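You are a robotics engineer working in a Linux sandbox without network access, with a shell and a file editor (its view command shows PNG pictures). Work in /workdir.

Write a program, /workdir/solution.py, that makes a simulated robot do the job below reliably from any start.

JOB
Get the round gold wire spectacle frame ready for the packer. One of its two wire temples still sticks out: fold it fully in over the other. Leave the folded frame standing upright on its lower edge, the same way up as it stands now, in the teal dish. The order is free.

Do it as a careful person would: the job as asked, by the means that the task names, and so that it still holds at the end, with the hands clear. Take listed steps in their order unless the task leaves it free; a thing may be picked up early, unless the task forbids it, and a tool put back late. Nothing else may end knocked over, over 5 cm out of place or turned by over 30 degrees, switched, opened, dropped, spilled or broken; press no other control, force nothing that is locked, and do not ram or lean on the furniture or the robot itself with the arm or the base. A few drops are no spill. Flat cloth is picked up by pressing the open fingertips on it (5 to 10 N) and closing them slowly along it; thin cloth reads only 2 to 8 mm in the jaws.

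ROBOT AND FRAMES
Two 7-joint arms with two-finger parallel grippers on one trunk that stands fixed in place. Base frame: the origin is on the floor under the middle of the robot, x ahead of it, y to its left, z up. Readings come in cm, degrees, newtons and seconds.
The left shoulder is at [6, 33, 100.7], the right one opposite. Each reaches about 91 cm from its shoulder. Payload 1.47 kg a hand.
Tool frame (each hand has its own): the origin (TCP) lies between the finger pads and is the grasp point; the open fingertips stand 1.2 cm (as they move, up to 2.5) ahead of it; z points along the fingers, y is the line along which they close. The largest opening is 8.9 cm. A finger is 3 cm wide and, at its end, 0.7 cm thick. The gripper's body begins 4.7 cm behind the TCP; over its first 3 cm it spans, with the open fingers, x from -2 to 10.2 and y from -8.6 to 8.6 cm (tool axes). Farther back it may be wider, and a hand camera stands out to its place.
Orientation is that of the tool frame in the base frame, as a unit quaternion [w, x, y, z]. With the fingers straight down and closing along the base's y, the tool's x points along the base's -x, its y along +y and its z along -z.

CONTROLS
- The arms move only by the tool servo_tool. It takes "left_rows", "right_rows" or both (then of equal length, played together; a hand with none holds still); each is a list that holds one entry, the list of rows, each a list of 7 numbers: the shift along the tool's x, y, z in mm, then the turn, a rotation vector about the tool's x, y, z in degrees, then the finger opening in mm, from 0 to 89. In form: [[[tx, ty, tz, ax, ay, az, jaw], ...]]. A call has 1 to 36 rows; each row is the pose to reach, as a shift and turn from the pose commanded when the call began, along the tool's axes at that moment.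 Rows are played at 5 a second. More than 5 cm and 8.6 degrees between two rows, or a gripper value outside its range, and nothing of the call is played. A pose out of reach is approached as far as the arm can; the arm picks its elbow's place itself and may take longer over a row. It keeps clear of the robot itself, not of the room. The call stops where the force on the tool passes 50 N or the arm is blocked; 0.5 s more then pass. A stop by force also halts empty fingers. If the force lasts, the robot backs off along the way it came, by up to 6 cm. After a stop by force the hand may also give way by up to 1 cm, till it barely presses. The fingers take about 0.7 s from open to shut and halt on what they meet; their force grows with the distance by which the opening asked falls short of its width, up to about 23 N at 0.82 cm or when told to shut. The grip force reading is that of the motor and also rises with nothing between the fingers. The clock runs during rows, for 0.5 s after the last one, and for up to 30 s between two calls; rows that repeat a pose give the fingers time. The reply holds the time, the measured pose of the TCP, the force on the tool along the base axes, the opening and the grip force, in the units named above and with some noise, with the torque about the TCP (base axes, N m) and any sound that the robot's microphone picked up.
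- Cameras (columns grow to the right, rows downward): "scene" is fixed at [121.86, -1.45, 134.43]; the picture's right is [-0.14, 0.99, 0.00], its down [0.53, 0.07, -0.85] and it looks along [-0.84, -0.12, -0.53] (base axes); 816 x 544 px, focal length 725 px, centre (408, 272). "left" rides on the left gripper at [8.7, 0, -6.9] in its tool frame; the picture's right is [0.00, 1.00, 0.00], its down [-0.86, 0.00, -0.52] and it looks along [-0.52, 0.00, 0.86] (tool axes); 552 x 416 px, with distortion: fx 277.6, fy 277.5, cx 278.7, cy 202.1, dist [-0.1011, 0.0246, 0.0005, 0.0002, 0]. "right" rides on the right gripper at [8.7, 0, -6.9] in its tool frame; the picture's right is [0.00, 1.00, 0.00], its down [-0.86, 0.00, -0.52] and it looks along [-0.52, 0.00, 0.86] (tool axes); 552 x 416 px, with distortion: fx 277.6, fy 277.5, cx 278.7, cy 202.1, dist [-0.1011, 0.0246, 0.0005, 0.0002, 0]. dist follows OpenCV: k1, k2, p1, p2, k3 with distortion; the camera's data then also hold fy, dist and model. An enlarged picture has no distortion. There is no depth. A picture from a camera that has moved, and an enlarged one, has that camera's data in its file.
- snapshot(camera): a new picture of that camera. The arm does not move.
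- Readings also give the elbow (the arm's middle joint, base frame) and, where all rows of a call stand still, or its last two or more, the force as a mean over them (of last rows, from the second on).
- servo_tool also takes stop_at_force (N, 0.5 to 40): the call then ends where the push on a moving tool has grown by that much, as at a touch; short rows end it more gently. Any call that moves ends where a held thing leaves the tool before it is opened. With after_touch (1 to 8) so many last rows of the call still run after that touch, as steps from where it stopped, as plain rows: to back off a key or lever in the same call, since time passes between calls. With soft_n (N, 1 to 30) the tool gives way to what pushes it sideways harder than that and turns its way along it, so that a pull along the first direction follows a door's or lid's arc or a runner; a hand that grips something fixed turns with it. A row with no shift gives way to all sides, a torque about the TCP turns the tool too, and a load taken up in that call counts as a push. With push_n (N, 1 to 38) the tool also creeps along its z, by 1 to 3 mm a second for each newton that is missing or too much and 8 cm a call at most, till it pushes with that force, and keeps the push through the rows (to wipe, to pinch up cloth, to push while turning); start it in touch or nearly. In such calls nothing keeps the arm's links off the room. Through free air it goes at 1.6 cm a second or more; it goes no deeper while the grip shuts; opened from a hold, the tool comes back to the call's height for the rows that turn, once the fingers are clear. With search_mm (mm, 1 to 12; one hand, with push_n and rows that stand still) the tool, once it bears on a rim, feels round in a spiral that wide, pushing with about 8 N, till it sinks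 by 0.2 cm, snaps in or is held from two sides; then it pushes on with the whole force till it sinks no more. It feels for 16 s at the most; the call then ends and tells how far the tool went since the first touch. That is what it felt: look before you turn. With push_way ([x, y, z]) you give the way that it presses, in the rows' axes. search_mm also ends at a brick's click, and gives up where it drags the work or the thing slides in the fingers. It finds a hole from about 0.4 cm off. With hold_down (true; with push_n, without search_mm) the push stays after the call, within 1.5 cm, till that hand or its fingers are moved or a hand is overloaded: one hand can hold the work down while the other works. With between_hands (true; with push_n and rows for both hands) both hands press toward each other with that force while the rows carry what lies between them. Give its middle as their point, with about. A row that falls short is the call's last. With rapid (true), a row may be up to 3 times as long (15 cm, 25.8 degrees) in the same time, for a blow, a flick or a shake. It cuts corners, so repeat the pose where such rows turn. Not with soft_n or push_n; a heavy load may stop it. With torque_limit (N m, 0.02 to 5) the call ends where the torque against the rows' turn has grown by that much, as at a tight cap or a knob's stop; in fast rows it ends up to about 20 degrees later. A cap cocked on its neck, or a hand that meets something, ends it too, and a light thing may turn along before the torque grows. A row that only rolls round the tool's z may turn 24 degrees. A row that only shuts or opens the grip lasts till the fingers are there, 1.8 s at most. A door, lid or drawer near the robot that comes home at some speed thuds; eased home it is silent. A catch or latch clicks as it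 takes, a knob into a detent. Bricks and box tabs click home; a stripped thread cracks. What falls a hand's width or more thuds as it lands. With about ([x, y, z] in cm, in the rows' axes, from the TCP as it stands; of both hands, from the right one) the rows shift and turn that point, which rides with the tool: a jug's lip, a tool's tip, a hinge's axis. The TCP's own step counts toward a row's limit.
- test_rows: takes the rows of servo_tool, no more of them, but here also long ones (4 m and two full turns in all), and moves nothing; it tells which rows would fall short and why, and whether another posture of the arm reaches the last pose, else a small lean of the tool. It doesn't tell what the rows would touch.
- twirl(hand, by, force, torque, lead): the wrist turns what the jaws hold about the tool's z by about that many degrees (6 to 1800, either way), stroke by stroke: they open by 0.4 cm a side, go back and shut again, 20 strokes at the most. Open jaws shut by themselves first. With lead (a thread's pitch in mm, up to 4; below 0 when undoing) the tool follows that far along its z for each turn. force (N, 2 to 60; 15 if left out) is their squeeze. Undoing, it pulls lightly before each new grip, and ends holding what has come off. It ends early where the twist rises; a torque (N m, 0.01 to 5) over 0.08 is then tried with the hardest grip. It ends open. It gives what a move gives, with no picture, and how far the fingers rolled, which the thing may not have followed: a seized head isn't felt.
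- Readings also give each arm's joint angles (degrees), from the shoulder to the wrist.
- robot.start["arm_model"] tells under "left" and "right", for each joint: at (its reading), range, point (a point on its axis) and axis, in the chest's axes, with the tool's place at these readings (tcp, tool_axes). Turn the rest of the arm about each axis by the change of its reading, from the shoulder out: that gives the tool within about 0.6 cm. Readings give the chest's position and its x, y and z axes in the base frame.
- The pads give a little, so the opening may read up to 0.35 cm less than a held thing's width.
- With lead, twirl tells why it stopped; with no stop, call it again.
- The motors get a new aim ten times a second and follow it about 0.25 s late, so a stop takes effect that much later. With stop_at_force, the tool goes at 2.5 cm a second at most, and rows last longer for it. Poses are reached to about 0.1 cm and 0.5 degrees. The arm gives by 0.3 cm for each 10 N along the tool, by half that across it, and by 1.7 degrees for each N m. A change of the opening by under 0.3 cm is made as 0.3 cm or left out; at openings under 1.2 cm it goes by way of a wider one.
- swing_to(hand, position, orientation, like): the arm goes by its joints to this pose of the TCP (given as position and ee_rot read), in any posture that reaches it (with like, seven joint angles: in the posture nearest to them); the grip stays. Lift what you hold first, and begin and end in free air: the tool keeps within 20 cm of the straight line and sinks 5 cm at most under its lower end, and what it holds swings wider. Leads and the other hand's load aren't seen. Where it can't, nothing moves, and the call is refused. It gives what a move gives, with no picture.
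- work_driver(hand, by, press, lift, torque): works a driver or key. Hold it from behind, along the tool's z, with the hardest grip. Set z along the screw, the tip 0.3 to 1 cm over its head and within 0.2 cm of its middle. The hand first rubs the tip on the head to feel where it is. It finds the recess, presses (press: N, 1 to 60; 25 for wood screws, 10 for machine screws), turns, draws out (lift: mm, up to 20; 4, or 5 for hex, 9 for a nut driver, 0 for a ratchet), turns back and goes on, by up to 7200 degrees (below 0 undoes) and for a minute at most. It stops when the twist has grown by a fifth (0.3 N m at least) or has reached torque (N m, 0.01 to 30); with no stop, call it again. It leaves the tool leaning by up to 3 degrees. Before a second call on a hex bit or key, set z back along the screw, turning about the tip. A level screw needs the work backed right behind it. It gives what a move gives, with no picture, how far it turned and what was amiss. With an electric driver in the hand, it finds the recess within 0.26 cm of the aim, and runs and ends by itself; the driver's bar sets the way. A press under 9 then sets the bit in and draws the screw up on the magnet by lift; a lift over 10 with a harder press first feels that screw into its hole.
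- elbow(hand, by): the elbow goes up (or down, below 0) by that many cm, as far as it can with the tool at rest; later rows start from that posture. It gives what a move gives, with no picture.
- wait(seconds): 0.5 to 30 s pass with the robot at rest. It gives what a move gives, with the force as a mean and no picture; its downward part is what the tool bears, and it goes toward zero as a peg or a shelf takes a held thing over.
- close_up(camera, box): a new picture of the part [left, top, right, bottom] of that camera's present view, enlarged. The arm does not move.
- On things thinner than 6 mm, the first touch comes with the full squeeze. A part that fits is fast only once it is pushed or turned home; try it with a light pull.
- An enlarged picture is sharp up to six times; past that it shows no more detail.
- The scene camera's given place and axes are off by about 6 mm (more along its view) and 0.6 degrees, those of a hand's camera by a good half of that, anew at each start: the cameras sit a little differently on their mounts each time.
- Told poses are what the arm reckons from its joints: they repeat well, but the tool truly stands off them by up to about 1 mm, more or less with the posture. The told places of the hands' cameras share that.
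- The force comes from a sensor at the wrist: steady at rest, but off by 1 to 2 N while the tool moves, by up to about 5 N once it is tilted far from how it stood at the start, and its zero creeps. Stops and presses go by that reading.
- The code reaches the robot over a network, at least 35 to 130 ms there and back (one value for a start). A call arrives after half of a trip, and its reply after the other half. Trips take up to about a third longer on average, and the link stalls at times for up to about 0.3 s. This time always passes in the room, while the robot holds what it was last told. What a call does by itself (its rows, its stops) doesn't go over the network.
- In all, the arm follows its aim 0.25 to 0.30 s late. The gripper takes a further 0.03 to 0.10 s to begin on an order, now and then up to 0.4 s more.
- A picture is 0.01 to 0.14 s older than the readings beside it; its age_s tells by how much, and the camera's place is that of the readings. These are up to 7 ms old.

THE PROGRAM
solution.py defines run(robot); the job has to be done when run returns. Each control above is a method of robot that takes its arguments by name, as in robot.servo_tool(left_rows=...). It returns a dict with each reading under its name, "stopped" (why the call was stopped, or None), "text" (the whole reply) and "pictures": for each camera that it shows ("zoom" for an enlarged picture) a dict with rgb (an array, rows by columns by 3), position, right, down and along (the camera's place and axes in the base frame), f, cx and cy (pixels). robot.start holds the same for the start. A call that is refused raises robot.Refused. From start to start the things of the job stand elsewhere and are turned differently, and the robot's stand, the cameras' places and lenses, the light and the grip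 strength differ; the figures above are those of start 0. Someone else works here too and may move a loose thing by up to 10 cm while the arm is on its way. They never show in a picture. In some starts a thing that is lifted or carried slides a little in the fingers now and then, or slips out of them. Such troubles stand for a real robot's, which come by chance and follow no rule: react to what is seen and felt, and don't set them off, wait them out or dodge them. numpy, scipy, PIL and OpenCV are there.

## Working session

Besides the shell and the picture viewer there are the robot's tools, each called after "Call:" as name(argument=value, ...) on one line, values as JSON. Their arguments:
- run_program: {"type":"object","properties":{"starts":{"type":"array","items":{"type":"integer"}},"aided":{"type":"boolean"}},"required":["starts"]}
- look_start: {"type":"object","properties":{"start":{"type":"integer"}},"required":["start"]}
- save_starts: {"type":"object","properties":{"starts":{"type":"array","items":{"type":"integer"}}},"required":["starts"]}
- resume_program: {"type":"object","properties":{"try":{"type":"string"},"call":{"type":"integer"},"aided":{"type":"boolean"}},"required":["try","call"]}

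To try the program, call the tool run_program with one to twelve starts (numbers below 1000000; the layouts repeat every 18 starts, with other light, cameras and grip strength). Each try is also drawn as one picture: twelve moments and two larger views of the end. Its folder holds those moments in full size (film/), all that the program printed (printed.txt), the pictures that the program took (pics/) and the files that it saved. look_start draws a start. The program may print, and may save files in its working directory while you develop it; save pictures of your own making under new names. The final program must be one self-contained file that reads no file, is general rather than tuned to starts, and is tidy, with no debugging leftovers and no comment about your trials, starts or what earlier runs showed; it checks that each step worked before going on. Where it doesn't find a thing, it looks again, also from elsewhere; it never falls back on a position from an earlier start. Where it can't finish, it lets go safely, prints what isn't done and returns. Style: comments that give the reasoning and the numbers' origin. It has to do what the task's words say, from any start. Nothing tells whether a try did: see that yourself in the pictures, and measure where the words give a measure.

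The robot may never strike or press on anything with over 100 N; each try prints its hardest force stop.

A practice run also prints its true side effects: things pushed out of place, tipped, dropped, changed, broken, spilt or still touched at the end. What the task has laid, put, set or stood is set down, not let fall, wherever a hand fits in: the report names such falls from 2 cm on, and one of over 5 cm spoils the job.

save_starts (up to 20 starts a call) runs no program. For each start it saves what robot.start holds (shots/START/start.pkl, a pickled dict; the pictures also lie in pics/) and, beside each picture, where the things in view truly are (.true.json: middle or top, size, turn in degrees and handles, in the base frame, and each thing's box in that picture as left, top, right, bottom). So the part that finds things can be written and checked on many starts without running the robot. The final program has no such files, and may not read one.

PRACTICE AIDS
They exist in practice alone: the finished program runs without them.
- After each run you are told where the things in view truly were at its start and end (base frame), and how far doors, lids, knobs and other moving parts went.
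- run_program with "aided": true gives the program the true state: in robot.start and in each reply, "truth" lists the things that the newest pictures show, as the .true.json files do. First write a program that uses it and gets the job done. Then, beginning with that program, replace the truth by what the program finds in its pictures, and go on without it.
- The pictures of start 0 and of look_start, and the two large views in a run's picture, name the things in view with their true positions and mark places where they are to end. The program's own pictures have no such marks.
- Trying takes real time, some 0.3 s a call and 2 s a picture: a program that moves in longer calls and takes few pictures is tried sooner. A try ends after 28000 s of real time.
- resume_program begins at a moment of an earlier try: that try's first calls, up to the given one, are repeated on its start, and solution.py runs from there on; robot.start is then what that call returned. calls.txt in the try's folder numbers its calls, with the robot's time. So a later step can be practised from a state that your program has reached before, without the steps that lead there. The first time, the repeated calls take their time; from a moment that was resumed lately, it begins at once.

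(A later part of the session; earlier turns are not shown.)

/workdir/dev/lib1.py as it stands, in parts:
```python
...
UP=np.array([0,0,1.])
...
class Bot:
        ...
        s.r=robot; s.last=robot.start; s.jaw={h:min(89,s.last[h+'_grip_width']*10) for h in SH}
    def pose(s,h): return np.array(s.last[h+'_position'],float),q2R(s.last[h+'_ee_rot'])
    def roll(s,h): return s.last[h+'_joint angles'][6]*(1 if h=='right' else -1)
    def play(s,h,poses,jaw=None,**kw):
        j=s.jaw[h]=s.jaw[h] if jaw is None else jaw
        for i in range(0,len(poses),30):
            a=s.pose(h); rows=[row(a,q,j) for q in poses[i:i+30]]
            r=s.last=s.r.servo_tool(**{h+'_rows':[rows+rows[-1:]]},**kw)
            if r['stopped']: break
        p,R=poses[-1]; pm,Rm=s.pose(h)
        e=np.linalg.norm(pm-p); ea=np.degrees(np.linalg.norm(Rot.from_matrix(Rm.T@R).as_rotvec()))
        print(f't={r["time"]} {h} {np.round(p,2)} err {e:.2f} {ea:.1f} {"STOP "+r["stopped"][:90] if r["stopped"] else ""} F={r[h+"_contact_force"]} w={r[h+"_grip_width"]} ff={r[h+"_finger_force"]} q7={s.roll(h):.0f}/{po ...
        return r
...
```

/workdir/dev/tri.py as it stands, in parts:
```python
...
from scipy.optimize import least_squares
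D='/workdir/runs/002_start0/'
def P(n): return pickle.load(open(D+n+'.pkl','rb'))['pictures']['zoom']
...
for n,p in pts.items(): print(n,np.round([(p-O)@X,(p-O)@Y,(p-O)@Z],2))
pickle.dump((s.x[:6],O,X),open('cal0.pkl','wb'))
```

```bash
cd /workdir/dev; grep -h MOVED ../runs/006*/printed.txt | tr '\n' ' '; cat > modelfit.py <<'EOF'
from lib1 import *
import cv2
from scipy.spatial import cKDTree
D='/workdir/runs/002_start0/'
names=[f'{k}{i}' for i in range(5) for k in('z','za','zb')]
V=[pickle.load(open(D+n+'.pkl','rb'))['pictures']['zoom'] for n in names]
cal,O,X=pickle.load(open('cal0.pkl','rb'))
def line(pts,n):
    pts=np.array(pts,float); return np.concatenate([np.linspace(a,b,n,endpoint=False) for a,b in zip(pts[:-1],pts[1:])]+[pts[-1:]])
keys=dict(cx=3.42,rx=2.38,rz=2.1,cz=2.2,y0=-.3,sl=.08,cv=0.,cvz=0.,eg=0.,bx=1.07,by=-.43,bz=3.1,bx2=.45,by2=-.5,bz2=3.55,ex=5.87,ey=-.03,ez=3.1,kx=6.62,ky=.08,hx=6.6,s1=8.25,s2=9.75,z2=2.45,s3=12.1,z3=.3,ty=.5,tz=3.2,th=90.,sq=0.)
K=list(keys)
def model(m):
    g=type('o',(),dict(zip(K,m)))
    a=np.linspace(0,2*np.pi,81); u=g.rx*np.cos(a)*(1+g.eg*np.sin(a)+g.sq*np.sin(a)**2); w=g.rz*np.sin(a)*(1+g.sq*np.cos(a)**2)
    rim=np.c_[g.cx+u,g.y0+g.sl*u+g.cv*u*u+g.cvz*w,g.cz+w]
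    end=line([[g.ex,g.ey,g.ez],[g.kx,g.ky,g.tz],[g.hx,g.ty,g.tz]],4)
    br=line([[g.bx,g.by,g.bz],[g.bx2,g.by2,g.bz2],[0,g.by2,g.bz2]],4)
    t=line([[0,0,g.tz],[g.s1/4,0,g.tz],[g.s1/2,0,g.tz],[g.s1*.75,0,g.tz],[g.s1,0,g.tz],[g.s2,0,g.z2],[g.s3,0,g.z3]],12)
    def tm(a): a=np.radians(a); return np.c_[g.hx-t[:,0]*np.cos(a),g.ty+t[:,0]*np.sin(a),t[:,2]]
    M=[-1,1,1]
    return [rim,end,br,tm(g.th),rim*M,end*M,br*M,tm(0)*M]
def proj(x,p):
    cur=model(x[12:]); F=np.column_stack([X,np.cross(UP,X),UP])@Rot.from_rotvec(x[9:12]).as_matrix()
    C=np.column_stack([p['right'],p['down'],p['along']]); uv=[];N=[]
    for c in cur:
        d=((c@F.T+O+x[6:9]-p['position'])@C-x[:3])@Rot.from_rotvec(x[3:6]).as_matrix()
        q=d[:,:2]/d[:,2:]*p['f']+[p['cx'],p['cy']]; t=np.gradient(q,axis=0); t/=np.linalg.norm(t,axis=1)[:,None]+1e-9
        uv.append(q); N.append(t[:,::-1]*[1,-1])
    return np.concatenate(uv),np.concatenate(N)
G=[]
for p in V:
    im=cv2.GaussianBlur(p['rgb'].astype(np.float32),(0,0),0.8); y=(im[...,0]-im[...,2])/(im.sum(2)+20)
    v,u=np.nonzero(y>0.07); G.append(np.c_[u,v][::3]+0.5)
x=np.r_[cal,np.zeros(6),list(keys.values())]; x0=x.copy()
sig=np.r_[[.3]*3,[.006]*3,[1]*3,[.1]*3,[.3]*len(K)]
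for k,s in dict(ty=.001,tz=.001,th=.01,hx=.05).items(): sig[12+K.index(k)]=s
for it in range(12):
    A=[];b=[]
    for p,g in zip(V,G):
        uv,N=proj(x,p); d,i=cKDTree(uv).query(g); px=p['f']/21; w=1/(1+(d/px/.2)**4)/px/.3
        J=np.stack([(proj(x+1e-4*e,p)[0]-uv)/1e-4 for e in np.eye(len(x))],-1)
        A.append(np.einsum('nk,nkp->np',N[i],J[i])*w[:,None]); b.append(((g-uv[i])*N[i]).sum(1)*w)
    A.append(np.diag(1/sig)); b.append((x0-x)/sig)
    x+=np.linalg.lstsq(np.concatenate(A),np.concatenate(b),rcond=None)[0]
print(np.round(x[:3],2),np.round(np.degrees(x[3:6]),2),np.round(O+x[6:9],2),np.round(np.degrees(x[9:12]),2)); print({k:round(float(v),3) for k,v in zip(K,x[12:])})
W=np.zeros((416*2,552*3,3),np.uint8)
for j,k in enumerate([3,4,5,6,12,14]):
    im=V[k]['rgb'].copy()
    for u,v in proj(x,V[k])[0]: cv2.circle(im,(int(u),int(v)),1,(255,0,255),-1)
    W[j//3*416:j//3*416+416,j%3*552:j%3*552+552]=im
cv2.imwrite('../my/a.png',W[...,::-1])
EOF
python3 modelfit.py
```

```text
MOVED [0. 0. 0.] MOVED [0. 0. 0.] MOVED [0. 0. 0.] MOVED [0. 0. 0.] MOVED [0. 0. 0.] MOVED [0. 0. 0.] MOVED [0. 0. 0.] MOVED [0. 0. 0.] MOVED [0. 0. 0.] MOVED [0. 0. 0.] MOVED [0. 0. 0.] MOVED [0. 0. 0.] [ 0.09 -0.31  0.06] [-0.27 -0.39  0.15] [ 64.51 -17.24  79.85] [-0.05  0.02  0.03]
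{'cx': 3.454, 'rx': 2.444, 'rz': 2.072, 'cz': 2.208, 'y0': -0.336, 'sl': 0.077, 'cv': 0.013, 'cvz': -0.001, 'eg': 0.059, 'bx': 1.01, 'by': -0.418, 'bz': 3.021, 'bx2': 0.496, 'by2': -0.556, 'bz2': 3.386, 'ex': 5.879, 'ey': -0.102, 'ez': 3.165, 'kx': 6.642, 'ky': 0.022, 'hx': 6.62, 's1': 8.264, 's2': 9.882, 'z2': 2.453, 's3': 12.173, 'z3': 0.381, 'ty': 0.5, 'tz': 3.2, 'th': 90.001, 'sq': 0.038}Traceback (most recent call last):
  File "/workdir/dev/modelfit.py", line 50, in <module>
    W[j//3*416:j//3*416+416,j%3*552:j%3*552+552]=im
    ~^^^^^^^^^^^^^^^^^^^^^^^^^^^^^^^^^^^^^^^^^^^
ValueError: could not broadcast input array from shape (417,552,3) into shape (416,552,3)
```

View /workdir/my/a.png

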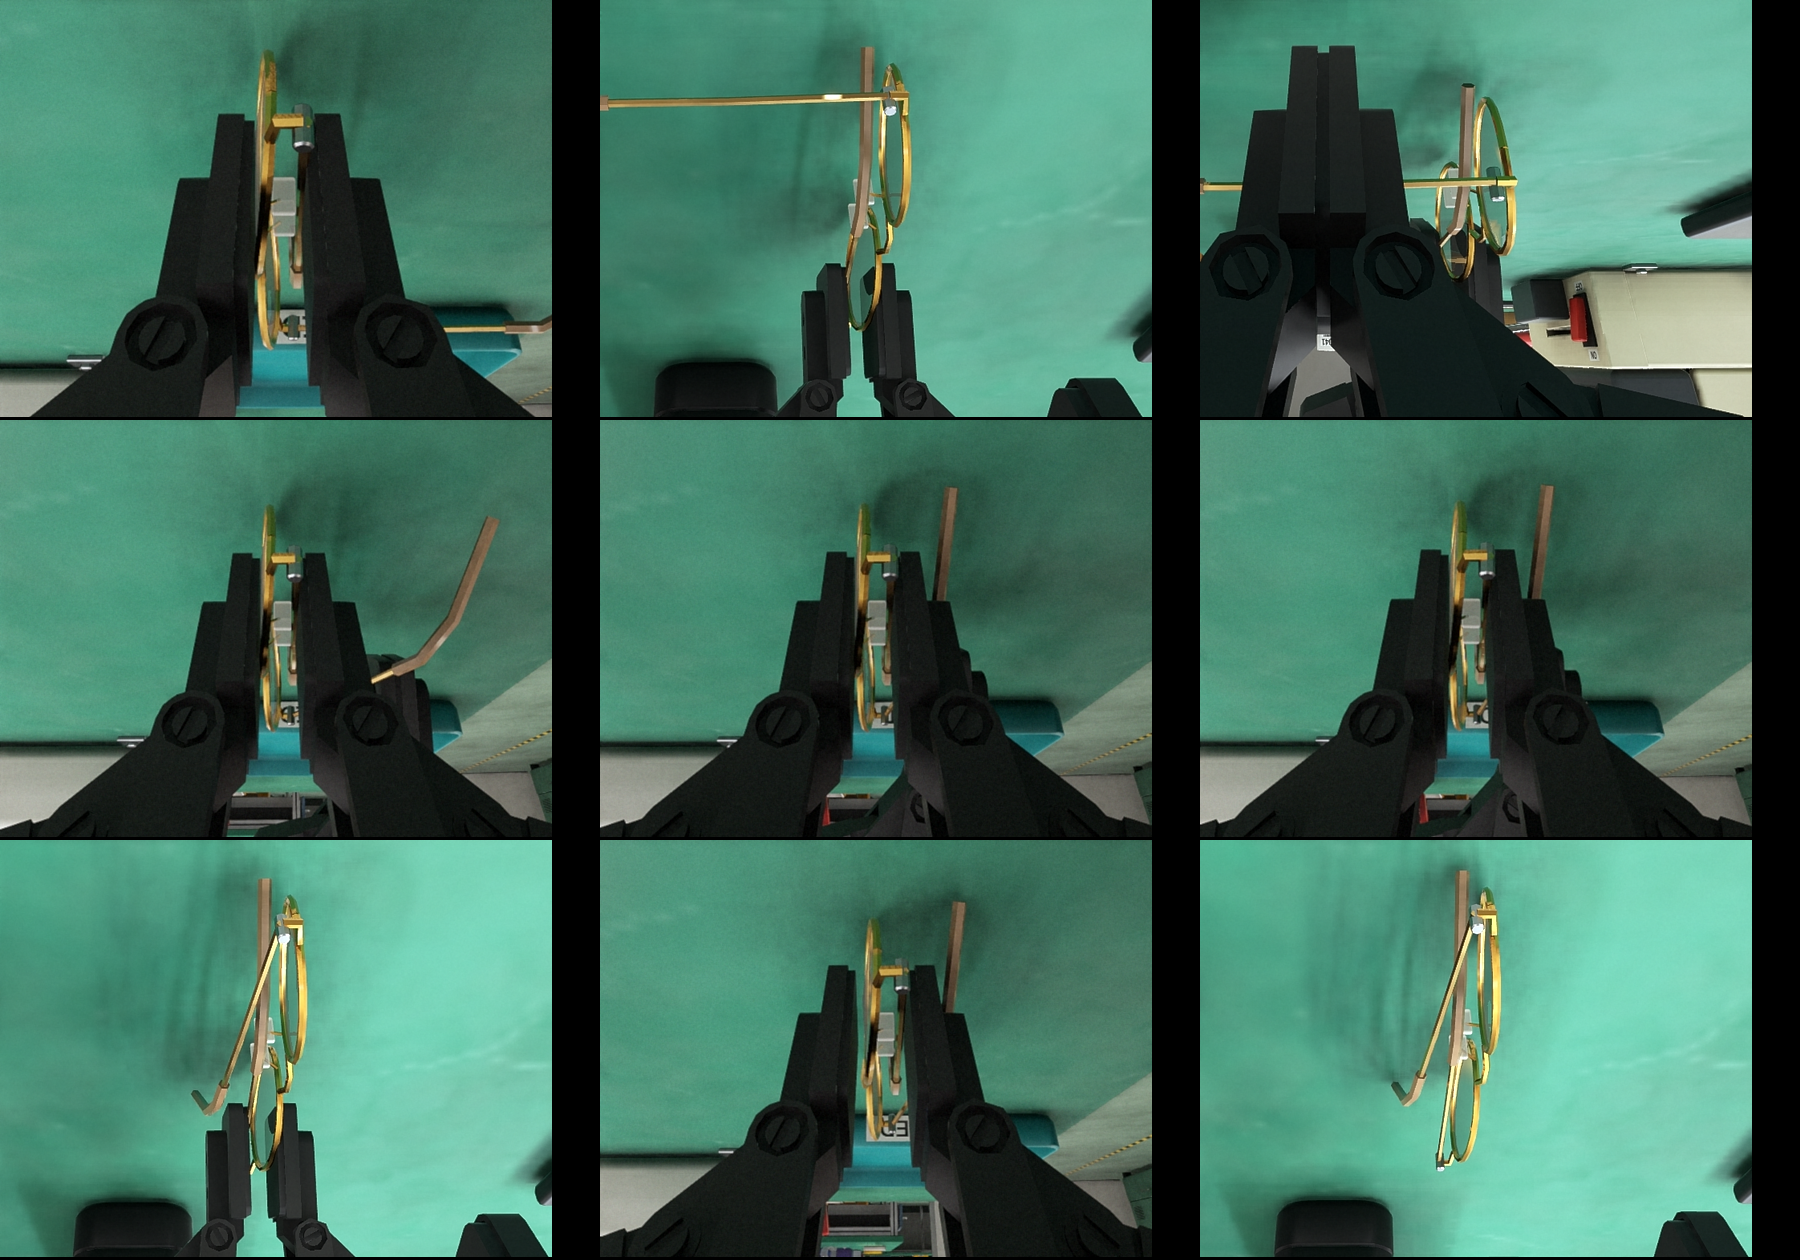

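```bash
cd /workdir && ls && ls dev runs | head -80 && cat dev/lib1.py
```

```text
dev
my
pics
runs
shots
solution.py
start0
dev:
cal0.pkl
env.py
exp1.py
exp2.py
exp3.py
exp4.py
lib0.py
lib1.py
modelfit.py
mont.py
tri.py

runs:
002_start0
004_start13
005_start13
006_start1
006_start10
006_start11
006_start12
006_start15
006_start16
006_start2
006_start3
006_start4
006_start5
006_start6
006_start9
import numpy as np, pickle, time
from scipy.spatial.transform import Rotation as Rot
def q2R(q): return Rot.from_quat([q[1],q[2],q[3],q[0]]).as_matrix()
def unit(v): v=np.asarray(v,float); return v/np.linalg.norm(v)
def rot(axis,deg): return Rot.from_rotvec(unit(axis)*np.radians(deg)).as_matrix()
def Rz(a): return rot([0,0,1],a)
def wrap(a): return (a+180)%360-180
UP=np.array([0,0,1.])
DOWN=np.array([[-1.,0,0],[0,1,0],[0,0,-1]])
CAMP=np.array([8.7,0,-6.9]); CAMA=unit([-0.518,0,0.855])
SH={'left':np.array([6,33,100.7]),'right':np.array([6,-33,100.7])}
def toolR(z,x):
    z=unit(z); x=unit(np.array(x,float)-z*(np.array(x,float)@z)); return np.column_stack([x,np.cross(z,x),z])
def posture(h,p,R):
    z=R[:,2]; d=p-24.7*z-SH[h]; u=unit(d-(d@z)*z)
    return np.linalg.norm(d-7.6*u),np.degrees(np.arctan2(np.cross(u,R[:,0])@z,u@R[:,0]))
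def split(R):
    x,y,z,w=Rot.from_matrix(R@DOWN).as_quat(); yaw=2*np.degrees(np.arctan2(z,w))
    return yaw,Rot.from_matrix(Rz(-yaw)@R@DOWN).as_rotvec()
def between(h,a,b,roll,step,turn):
    (p0,R0),(p1,R1)=a,b; y0,s0=split(R0); y1,s1=split(R1); dy=wrap(y1-y0)
    r0=roll+wrap(posture(h,*a)[1]-roll); r1=posture(h,*b)[1]
    dy-=360*np.round((r1-(r0-dy))/360)
    n=max(1,int(np.ceil(max(np.linalg.norm(p1-p0)/step,np.hypot(dy,np.degrees(np.linalg.norm(s1-s0)))/turn))))
    return [(p0+(p1-p0)*t,Rz(y0+dy*t)@Rot.from_rotvec(s0+(s1-s0)*t).as_matrix()@DOWN) for t in np.arange(1,n+1)/n]
def row(a,b,j): return [*map(float,a[1].T@(b[0]-a[0])*10),*map(float,np.degrees(Rot.from_matrix(a[1].T@b[1]).as_rotvec())),float(j)]
class Bot:
    def __init__(s,robot):
        s.r=robot; s.last=robot.start; s.jaw={h:min(89,s.last[h+'_grip_width']*10) for h in SH}
    def pose(s,h): return np.array(s.last[h+'_position'],float),q2R(s.last[h+'_ee_rot'])
    def roll(s,h): return s.last[h+'_joint angles'][6]*(1 if h=='right' else -1)
    def play(s,h,poses,jaw=None,**kw):
        j=s.jaw[h]=s.jaw[h] if jaw is None else jaw
        for i in range(0,len(poses),30):
            a=s.pose(h); rows=[row(a,q,j) for q in poses[i:i+30]]
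            r=s.last=s.r.servo_tool(**{h+'_rows':[rows+rows[-1:]]},**kw)
            if r['stopped']: break
        p,R=poses[-1]; pm,Rm=s.pose(h)
        e=np.linalg.norm(pm-p); ea=np.degrees(np.linalg.norm(Rot.from_matrix(Rm.T@R).as_rotvec()))
        print(f't={r["time"]} {h} {np.round(p,2)} err {e:.2f} {ea:.1f} {"STOP "+r["stopped"][:90] if r["stopped"] else ""} F={r[h+"_contact_force"]} w={r[h+"_grip_width"]} ff={r[h+"_finger_force"]} q7={s.roll(h):.0f}/{posture(h,pm,Rm)[1]:.0f} st={posture(h,pm,Rm)[0]:.1f}',[f'{k}: {v}' for k,v in r.items() if not k.startswith(('left_','right_','chest')) and k not in('time','text','stopped','pictures','truth') and 'allow' not in k])
        return r
    def go(s,h,p,R,jaw=None,step=4.0,turn=7.5,**kw):
        return s.play(h,between(h,s.pose(h),(np.array(p,float),R),s.roll(h),step,turn),jaw,**kw)
def zoom(robot,cam,pic,P,half,name):
    d=np.array(P)-pic['position']; z=d@pic['along']
    u=pic['cx']+pic['f']*(d@pic['right'])/z; v=pic['cy']+pic['f']*(d@pic['down'])/z; w=pic['f']*half/z
    H,W=pic['rgb'].shape[:2]; hh=w*H/W
    u=np.clip(u,20,W-20); v=np.clip(v,20,H-20)
    r=robot.close_up(camera=cam,box=[int(max(0,u-w)),int(max(0,v-hh)),int(min(W,u+w)),int(min(H,v+hh))])
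    pickle.dump(r,open(name+'.pkl','wb'))
    return r
def truth(r): return {t['name']:t for t in r.get('truth',[])}
def frame_truth(T):
    L=T['left temple']; f=T['round spectacle frame']; Z=-unit(L['axis'])
    X=np.array(L['pivot'])-f['centre']-1.0*Z; X-=Z*(X@Z); X=rot(Z,-np.degrees(np.arctan2(.5,6.6)))@unit(X); Y=np.cross(Z,X)
    return np.array(f['centre'])-2.2*Z,np.column_stack([X,Y,Z]),L['now']
def show(robot,name,P,half=9,cam='scene'):
    pic=robot.start['pictures'][cam] if cam=='scene' else robot.snapshot(camera=cam)['pictures'][cam]
    r=zoom(robot,cam,pic,P,half,name); T=truth(r)
    print('   ',name,[(n[:5],{k:v for k,v in T[n].items() if k in('centre','now','yaw','tilt','foot_top_z')}) for n in('left temple','right temple','round spectacle frame') if n in T])
    return T
def look_pose(P,direction,dist,xhint):
    a=unit(direction); dn=unit(np.array(xhint)-a*(np.array(xhint)@a)); rt=np.cross(dn,a)
    C=np.column_stack([rt,dn,a]); Ct=np.column_stack([[0,1,0],np.cross(CAMA,[0,1,0]),CAMA])
    R=C@Ct.T
    return np.array(P)-a*dist-R@CAMP,R
```

```bash
cd /workdir && cat dev/exp3.py && cat dev/exp4.py && cat dev/modelfit.py && cat dev/mont.py
```

```text
def run(robot):
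    b=Bot(robot)
    O,F,th=frame_truth(truth(robot.start)); print(O,F,th)
    X,Y,Z=F.T
    t=np.radians(20)
    RA=toolR(-Z*np.cos(t)+X*np.sin(t),-X)
    tip=O-3.4*X+0.05*Y+2.4*Z
    p=tip-2.5*RA[:,2]
    b.go('right',p+[0,0,9],RA,30)
    b.go('right',p,RA,30,step=1.5)
    b.go('right',p,RA,16)
    r=b.go('right',p,RA,0)
    b.go('right',p+[0,0,0.3],RA,0)
    show(robot,'c',O+2*Z,7,'right')
    t=np.radians(25)
    RB=toolR(-Z*np.cos(t)-X*np.sin(t),X)
    H=O+6.6*X+0.5*Y+3.5*Z
    def pb(a,r=5.0):
        a=np.radians(a); d=-np.cos(a)*X+np.sin(a)*Y; n=np.sin(a)*X+np.cos(a)*Y
        off=1.5/np.cos(t)*abs(n@X)+0.7*abs(n@Y)+0.1
        return H+r*d+off*n+1.3*RB[:,2]-2.5*RB[:,2]
    b.go('left',pb(105)+[0,0,10],RB,89)
    show(robot,'d',O+2*Z,9,'left')
    b.go('left',pb(105)+[0,0,10],RB,0)
    b.go('left',pb(105),RB,0,step=1.5)
    show(robot,'e',O+2*Z,9,'left')
    for a in(90,80,70,60,50,40,30,20,15,12,10,8,6,4,2):
        r=b.go('left',pb(a),RB,0,step=0.3); print(a,r['right_contact_force'],r['right_wrist_torque'],r['left_wrist_torque'],r['right_grip_width'])
        if a in(60,30,15,10,8,6,4,2): show(robot,f'f{a}',O+2*Z,9,'right')
        if r['stopped'] or np.linalg.norm(r['left_contact_force'])>6: break
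    b.go('left',pb(20),RB,0,step=0.5)
    b.go('left',pb(20)+[0,5,9],RB,89)
    show(robot,'g',O+2*Z,9,'left')
    b.go('right',p+[0,0,-0.4],RA,0,step=0.1,stop_at_force=2)
    p,RA=b.pose('right')
    b.go('right',p,RA,14)
    show(robot,'h',O+2*Z,9,'right')
    b.go('right',p+[0,0,6],RA,14,step=0.7)
    show(robot,'i',O+2*Z,9,'left')
def run(robot):
    b=Bot(robot)
    O,F,th=frame_truth(truth(robot.start))
    X,Y,Z=F.T
    best=None
    for h in SH:
      for lx in(-3.7,3.7):
        for t in np.radians([-30,-20,-10,0,10,20,30]):
          for fl in(1,-1):
            R=toolR(-Z*np.cos(t)+X*np.sin(t),fl*X); p=O+lx*X+0.05*Y+2.4*Z-2.5*R[:,2]
            st,ro=posture(h,p+[0,0,7],R)
            c=max(0,st-58)*5+max(0,abs(ro)-100)*.3+abs(t)*5+(lx>0)*3
            if best is None or c<best[0]: best=(c,h,p,R,lx,t)
    c,h,p,R,lx,t=best; print(h,lx,np.degrees(t),c)
    b.go(h,p+[0,0,7],R,34)
    T=show(robot,'a',O+2*Z,9,h)
    O2,F2,_=frame_truth(T); print('MOVED',np.round(O2-O,1))
    if np.linalg.norm(O2-O)>1:
        M=F2@F.T; p=O2+M@(p-O); R=M@R; O=O2; b.go(h,p+[0,0,7],R,34)
    b.go(h,p,R,34,step=1.5)
    b.go(h,p,R,16); r=b.go(h,p,R,0)
    def rel(r):
        T=truth(r)
        if 'left temple' in T and 'round spectacle frame' in T:
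            O1,F1,th=frame_truth(T); q,Q=b.pose(h)
            print('REL',np.round(Q.T@(O1-q),1),np.round(np.degrees(Rot.from_matrix(R.T@F@(Q.T@F1).T).as_rotvec())),th,T['round spectacle frame']['tilt'],T['round spectacle frame']['foot_top_z'])
    rel(r)
    d=unit((SH[h]-p)*[0,1,0])*3
    for v in([0,0,0.4],[0,0,3.2],d+[0,0,3.2],-d+[0,0,3.2],d+[0,0,3.2],-d+[0,0,3.2],d+[0,0,3.2],-d+[0,0,3.2],[0,0,3.2],[0,0,0.2]):
        r=b.go(h,p+v,R,0,step=1.2); rel(r)
        if r['stopped']: break
    show(robot,'b',O+2*Z,9,h)
    b.go(h,*b.pose(h),15); b.go(h,p+[0,0,8],R,15,step=1.5)
    show(robot,'c',O+2*Z,9,h)
from lib1 import *
import cv2
from scipy.spatial import cKDTree
D='/workdir/runs/002_start0/'
names=[f'{k}{i}' for i in range(5) for k in('z','za','zb')]
V=[pickle.load(open(D+n+'.pkl','rb'))['pictures']['zoom'] for n in names]
cal,O,X=pickle.load(open('cal0.pkl','rb'))
def line(pts,n):
    pts=np.array(pts,float); return np.concatenate([np.linspace(a,b,n,endpoint=False) for a,b in zip(pts[:-1],pts[1:])]+[pts[-1:]])
keys=dict(cx=3.42,rx=2.38,rz=2.1,cz=2.2,y0=-.3,sl=.08,cv=0.,cvz=0.,eg=0.,bx=1.07,by=-.43,bz=3.1,bx2=.45,by2=-.5,bz2=3.55,ex=5.87,ey=-.03,ez=3.1,kx=6.62,ky=.08,hx=6.6,s1=8.25,s2=9.75,z2=2.45,s3=12.1,z3=.3,ty=.5,tz=3.2,th=90.,sq=0.)
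K=list(keys)
def model(m):
    g=type('o',(),dict(zip(K,m)))
    a=np.linspace(0,2*np.pi,81); u=g.rx*np.cos(a)*(1+g.eg*np.sin(a)+g.sq*np.sin(a)**2); w=g.rz*np.sin(a)*(1+g.sq*np.cos(a)**2)
    rim=np.c_[g.cx+u,g.y0+g.sl*u+g.cv*u*u+g.cvz*w,g.cz+w]
    end=line([[g.ex,g.ey,g.ez],[g.kx,g.ky,g.tz],[g.hx,g.ty,g.tz]],4)
    br=line([[g.bx,g.by,g.bz],[g.bx2,g.by2,g.bz2],[0,g.by2,g.bz2]],4)
    t=line([[0,0,g.tz],[g.s1/4,0,g.tz],[g.s1/2,0,g.tz],[g.s1*.75,0,g.tz],[g.s1,0,g.tz],[g.s2,0,g.z2],[g.s3,0,g.z3]],12)
    def tm(a): a=np.radians(a); return np.c_[g.hx-t[:,0]*np.cos(a),g.ty+t[:,0]*np.sin(a),t[:,2]]
    M=[-1,1,1]
    return [rim,end,br,tm(g.th),rim*M,end*M,br*M,tm(0)*M]
def proj(x,p):
    cur=model(x[12:]); F=np.column_stack([X,np.cross(UP,X),UP])@Rot.from_rotvec(x[9:12]).as_matrix()
    C=np.column_stack([p['right'],p['down'],p['along']]); uv=[];N=[]
    for c in cur:
        d=((c@F.T+O+x[6:9]-p['position'])@C-x[:3])@Rot.from_rotvec(x[3:6]).as_matrix()
        q=d[:,:2]/d[:,2:]*p['f']+[p['cx'],p['cy']]; t=np.gradient(q,axis=0); t/=np.linalg.norm(t,axis=1)[:,None]+1e-9
        uv.append(q); N.append(t[:,::-1]*[1,-1])
    return np.concatenate(uv),np.concatenate(N)
G=[]
for p in V:
    im=cv2.GaussianBlur(p['rgb'].astype(np.float32),(0,0),0.8); y=(im[...,0]-im[...,2])/(im.sum(2)+20)
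    v,u=np.nonzero(y>0.07); G.append(np.c_[u,v][::3]+0.5)
x=np.r_[cal,np.zeros(6),list(keys.values())]; x0=x.copy()
sig=np.r_[[.3]*3,[.006]*3,[1]*3,[.1]*3,[.3]*len(K)]
for k,s in dict(ty=.001,tz=.001,th=.01,hx=.05).items(): sig[12+K.index(k)]=s
for it in range(12):
    A=[];b=[]
    for p,g in zip(V,G):
        uv,N=proj(x,p); d,i=cKDTree(uv).query(g); px=p['f']/21; w=1/(1+(d/px/.2)**4)/px/.3
        J=np.stack([(proj(x+1e-4*e,p)[0]-uv)/1e-4 for e in np.eye(len(x))],-1)
        A.append(np.einsum('nk,nkp->np',N[i],J[i])*w[:,None]); b.append(((g-uv[i])*N[i]).sum(1)*w)
    A.append(np.diag(1/sig)); b.append((x0-x)/sig)
    x+=np.linalg.lstsq(np.concatenate(A),np.concatenate(b),rcond=None)[0]
print(np.round(x[:3],2),np.round(np.degrees(x[3:6]),2),np.round(O+x[6:9],2),np.round(np.degrees(x[9:12]),2)); print({k:round(float(v),3) for k,v in zip(K,x[12:])})
W=np.zeros((416*2,552*3,3),np.uint8)
for j,k in enumerate([3,4,5,6,12,14]):
    im=V[k]['rgb'].copy()
    for u,v in proj(x,V[k])[0]: cv2.circle(im,(int(u),int(v)),1,(255,0,255),-1)
    W[j//3*416:j//3*416+416,j%3*552:j%3*552+552]=im
cv2.imwrite('../my/a.png',W[...,::-1])
import sys,pickle
from PIL import Image
out,d,cols=sys.argv[1],sys.argv[2],int(sys.argv[3]); names=sys.argv[4:]
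ims=[]
for n in names:
    if n.endswith('.png'): im=Image.open(f'{d}/{n}').convert('RGB')
    else:
        P=pickle.load(open(f'{d}/{n}.pkl','rb'))['pictures']; im=Image.fromarray(list(P.values())[0]['rgb'])
    im.thumbnail((600,420)); ims.append(im)
W=Image.new('RGB',(600*cols,420*((len(ims)+cols-1)//cols)))
for i,im in enumerate(ims): W.paste(im,(i%cols*600,i//cols*420))
W.save(f'/workdir/my/{out}.png')
```

View /workdir/start0/pics/000_scene.png

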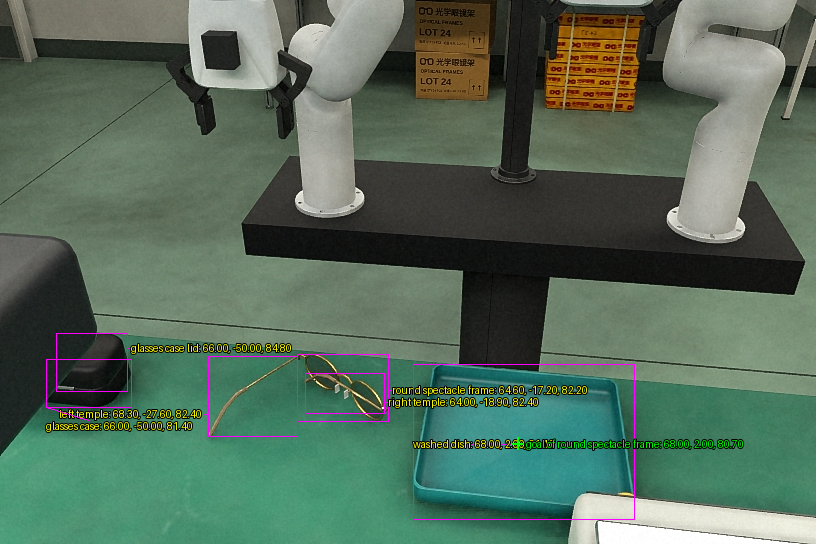

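```bash
cd /workdir && ls shots shots/0 shots/0/pics && python3 - <<'E'
import pickle,json
s=pickle.load(open('shots/0/start.pkl','rb'))
print([k for k in s]); print({k:(v if k!='rgb' else v.shape) for k,v in s['pictures']['left'].items()})
print({k:(v if k!='rgb' else v.shape) for k,v in s['pictures']['scene'].items()})
print(s['arm_model'])
print(open('shots/0/pics/000_scene.true.json').read()[:3500])
E
```

```text
shots:
0
1
10
11
12
13
14
15
16
17
2
25
26
3
32
35
4
43
5
53
6
7
71
8
9

shots/0:
pics
start.pkl

shots/0/pics:
000_left.json
000_left.png
000_left.true.json
000_right.json
000_right.png
000_right.true.json
000_scene.json
000_scene.png
000_scene.true.json
['stopped', 'text', 'time', 'left_position', 'left_ee_rot', 'left_contact_force', 'left_wrist_torque', 'left_grip_width', 'left_finger_force', 'left_joint angles', 'left_elbow', 'right_position', 'right_ee_rot', 'right_contact_force', 'right_wrist_torque', 'right_grip_width', 'right_finger_force', 'right_joint angles', 'right_elbow', 'chest position', 'chest axes', 'pictures', 'arm_model']
{'position': array([ 29.74,   7.46, 118.89]), 'right': array([ 0.002 ,  1.    , -0.0041]), 'down': array([8.555e-01, 4.000e-04, 5.179e-01]), 'along': array([ 0.5179, -0.0046, -0.8555]), 'f': 277.6, 'cx': 278.7, 'cy': 202.1, 'fy': 277.5, 'dist': array([-0.1011,  0.0246,  0.0005,  0.0002,  0.    ]), 'model': 'radial', 'age_s': 0.021, 'rgb': (416, 552, 3)}
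{'position': array([121.86,  -1.45, 134.43]), 'right': array([-0.1408,  0.99  ,  0.    ]), 'down': array([ 0.5275,  0.075 , -0.8462]), 'along': array([-0.8378, -0.1191, -0.5328]), 'f': 724.7, 'cx': 408.0, 'cy': 272.0, 'age_s': 0.021, 'rgb': (544, 816, 3)}
{'left': {'at': [35.48, -11.9, 2.33, 104.32, 0.58, 87.42, -142.29], 'range': [[-175.0, 175.0], [-116.0, 118.0], [-175.0, 175.0], [-3.0, 181.0], [-175.0, 175.0], [-95.0, 178.0], [-175.0, 175.0]], 'point': [[6.0, 33.0, 0.0], [6.0, 33.0, 0.0], [1.08, 36.51, 28.67], [5.13, 33.35, 29.75], [32.41, 12.16, 36.05], [32.41, 12.16, 36.05], [38.43, 7.48, 26.37]], 'axis': [[0.0, 0.0, -1.0], [0.5804, 0.8143, 0.0], [0.168, -0.1197, -0.9785], [0.6124, 0.7905, 0.0084], [-0.7901, 0.6116, 0.0423], [0.6121, 0.7908, -0.0017], [-0.0011, 0.003, 1.0]], 'slides': [False, False, False, False, False, False, False], 'tcp': [38.45, 7.43, 11.39], 'tool_axes': [[-1.0, 0.0005, -0.0011], [0.0005, 1.0, -0.003], [0.0011, -0.003, -1.0]]}, 'right': {'at': [-59.57, -36.93, 46.13, 128.64, 26.14, 79.93, 155.35], 'range': [[-175.0, 175.0], [-116.0, 118.0], [-175.0, 175.0], [-3.0, 181.0], [-175.0, 175.0], [-95.0, 178.0], [-175.0, 175.0]], 'point': [[6.0, -33.0, 0.0], [6.0, -33.0, 0.0], [-2.92, -17.82, 23.42], [1.82, -18.41, 25.61], [34.99, -29.91, 26.5], [34.99, -29.91, 26.5], [41.9, -33.09, 16.81]], 'axis': [[0.0, 0.0, 1.0], [0.8623, 0.5064, 0.0], [-0.3043, 0.5181, 0.7993], [0.3058, 0.8479, -0.4332], [0.8947, -0.4115, -0.1739], [0.418, 0.9085, 0.0008], [0.0012, 0.0003, -1.0]], 'slides': [False, False, False, False, False, False, False], 'tcp': [41.92, -33.08, 1.83], 'tool_axes': [[-1.0, 0.001, -0.0012], [0.001, 1.0, 0.0003], [0.0012, 0.0003, -1.0]]}}
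{"time_s": 0.0, "things": [{"name": "left temple", "centre": [68.3, -27.6, 82.4], "handles": [[67.2, -26.8, 83.2]], "moves": "turns", "axis": [0.0, 0.0, -1.0], "pivot": [61.3, -23.0, 83.2], "now": 90.0, "shut_open": [8.0, 90.0], "box": [208, 356, 297, 436]}, {"name": "round spectacle frame", "centre": [64.6, -17.2, 82.2], "size": [13.4, 1.2, 4.4], "yaw": -124.0, "tilt": 0, "foot_top_z": [80.0, 84.4], "box": [297, 354, 388, 421]}, {"name": "washed dish", "centre": [68.0, 2.0, 81.1], "size": [18.0, 20.0, 2.2], "yaw": 0.0, "tilt": 0, "foot_top_z": [80.0, 82.2], "box": [413, 364, 634, 519]}, {"name": "right temple", "centre": [64.0, -18.9, 82.4], "handles": [[64.7, -17.8, 83.2]], "moves": "turns", "axis": [0.0, 0.0, 1.0], "pivot": [68.6, -11.9, 83.2], "now": 0.0, "shut_open": [0.0, 90.0], "box": [305, 373, 384, 413]}, {"name": "glasses case lid", "centre": [66.0, -50.0, 84.8], "handles": [[62.3, -50.0, 83.0]], "moves": "turns", "axis": [0.0, 1.0, 0.0], "pivot": [69.4, -50.0, 82.8], "now": -0.0, "shut_open": [0.0, 100.0], "box": [56, 333, 127, 391]}, {"name": "glasses case", "centre": [66.0, -50.0, 81.4], "size": [16.6, 6.6, 2.8], "yaw": -90.0, "tilt": 0, "foot_top_z": [80.0, 82.8], "box": [46, 359, 131, 407]}]}
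```

```bash
cd /workdir && python3 - <<'E'
from PIL import Image
import pickle
W=Image.new('RGB',(544*3,300*6))
for i in range(18):
    s=pickle.load(open(f'shots/{i}/start.pkl','rb'))
    im=Image.fromarray(s['pictures']['scene']['rgb']).crop((0,94,816,544)).resize((544,300))
    W.paste(im,(i%3*544,i//3*300))
W.save('my/all_scene.png')
E
```

```text
(no output)
```

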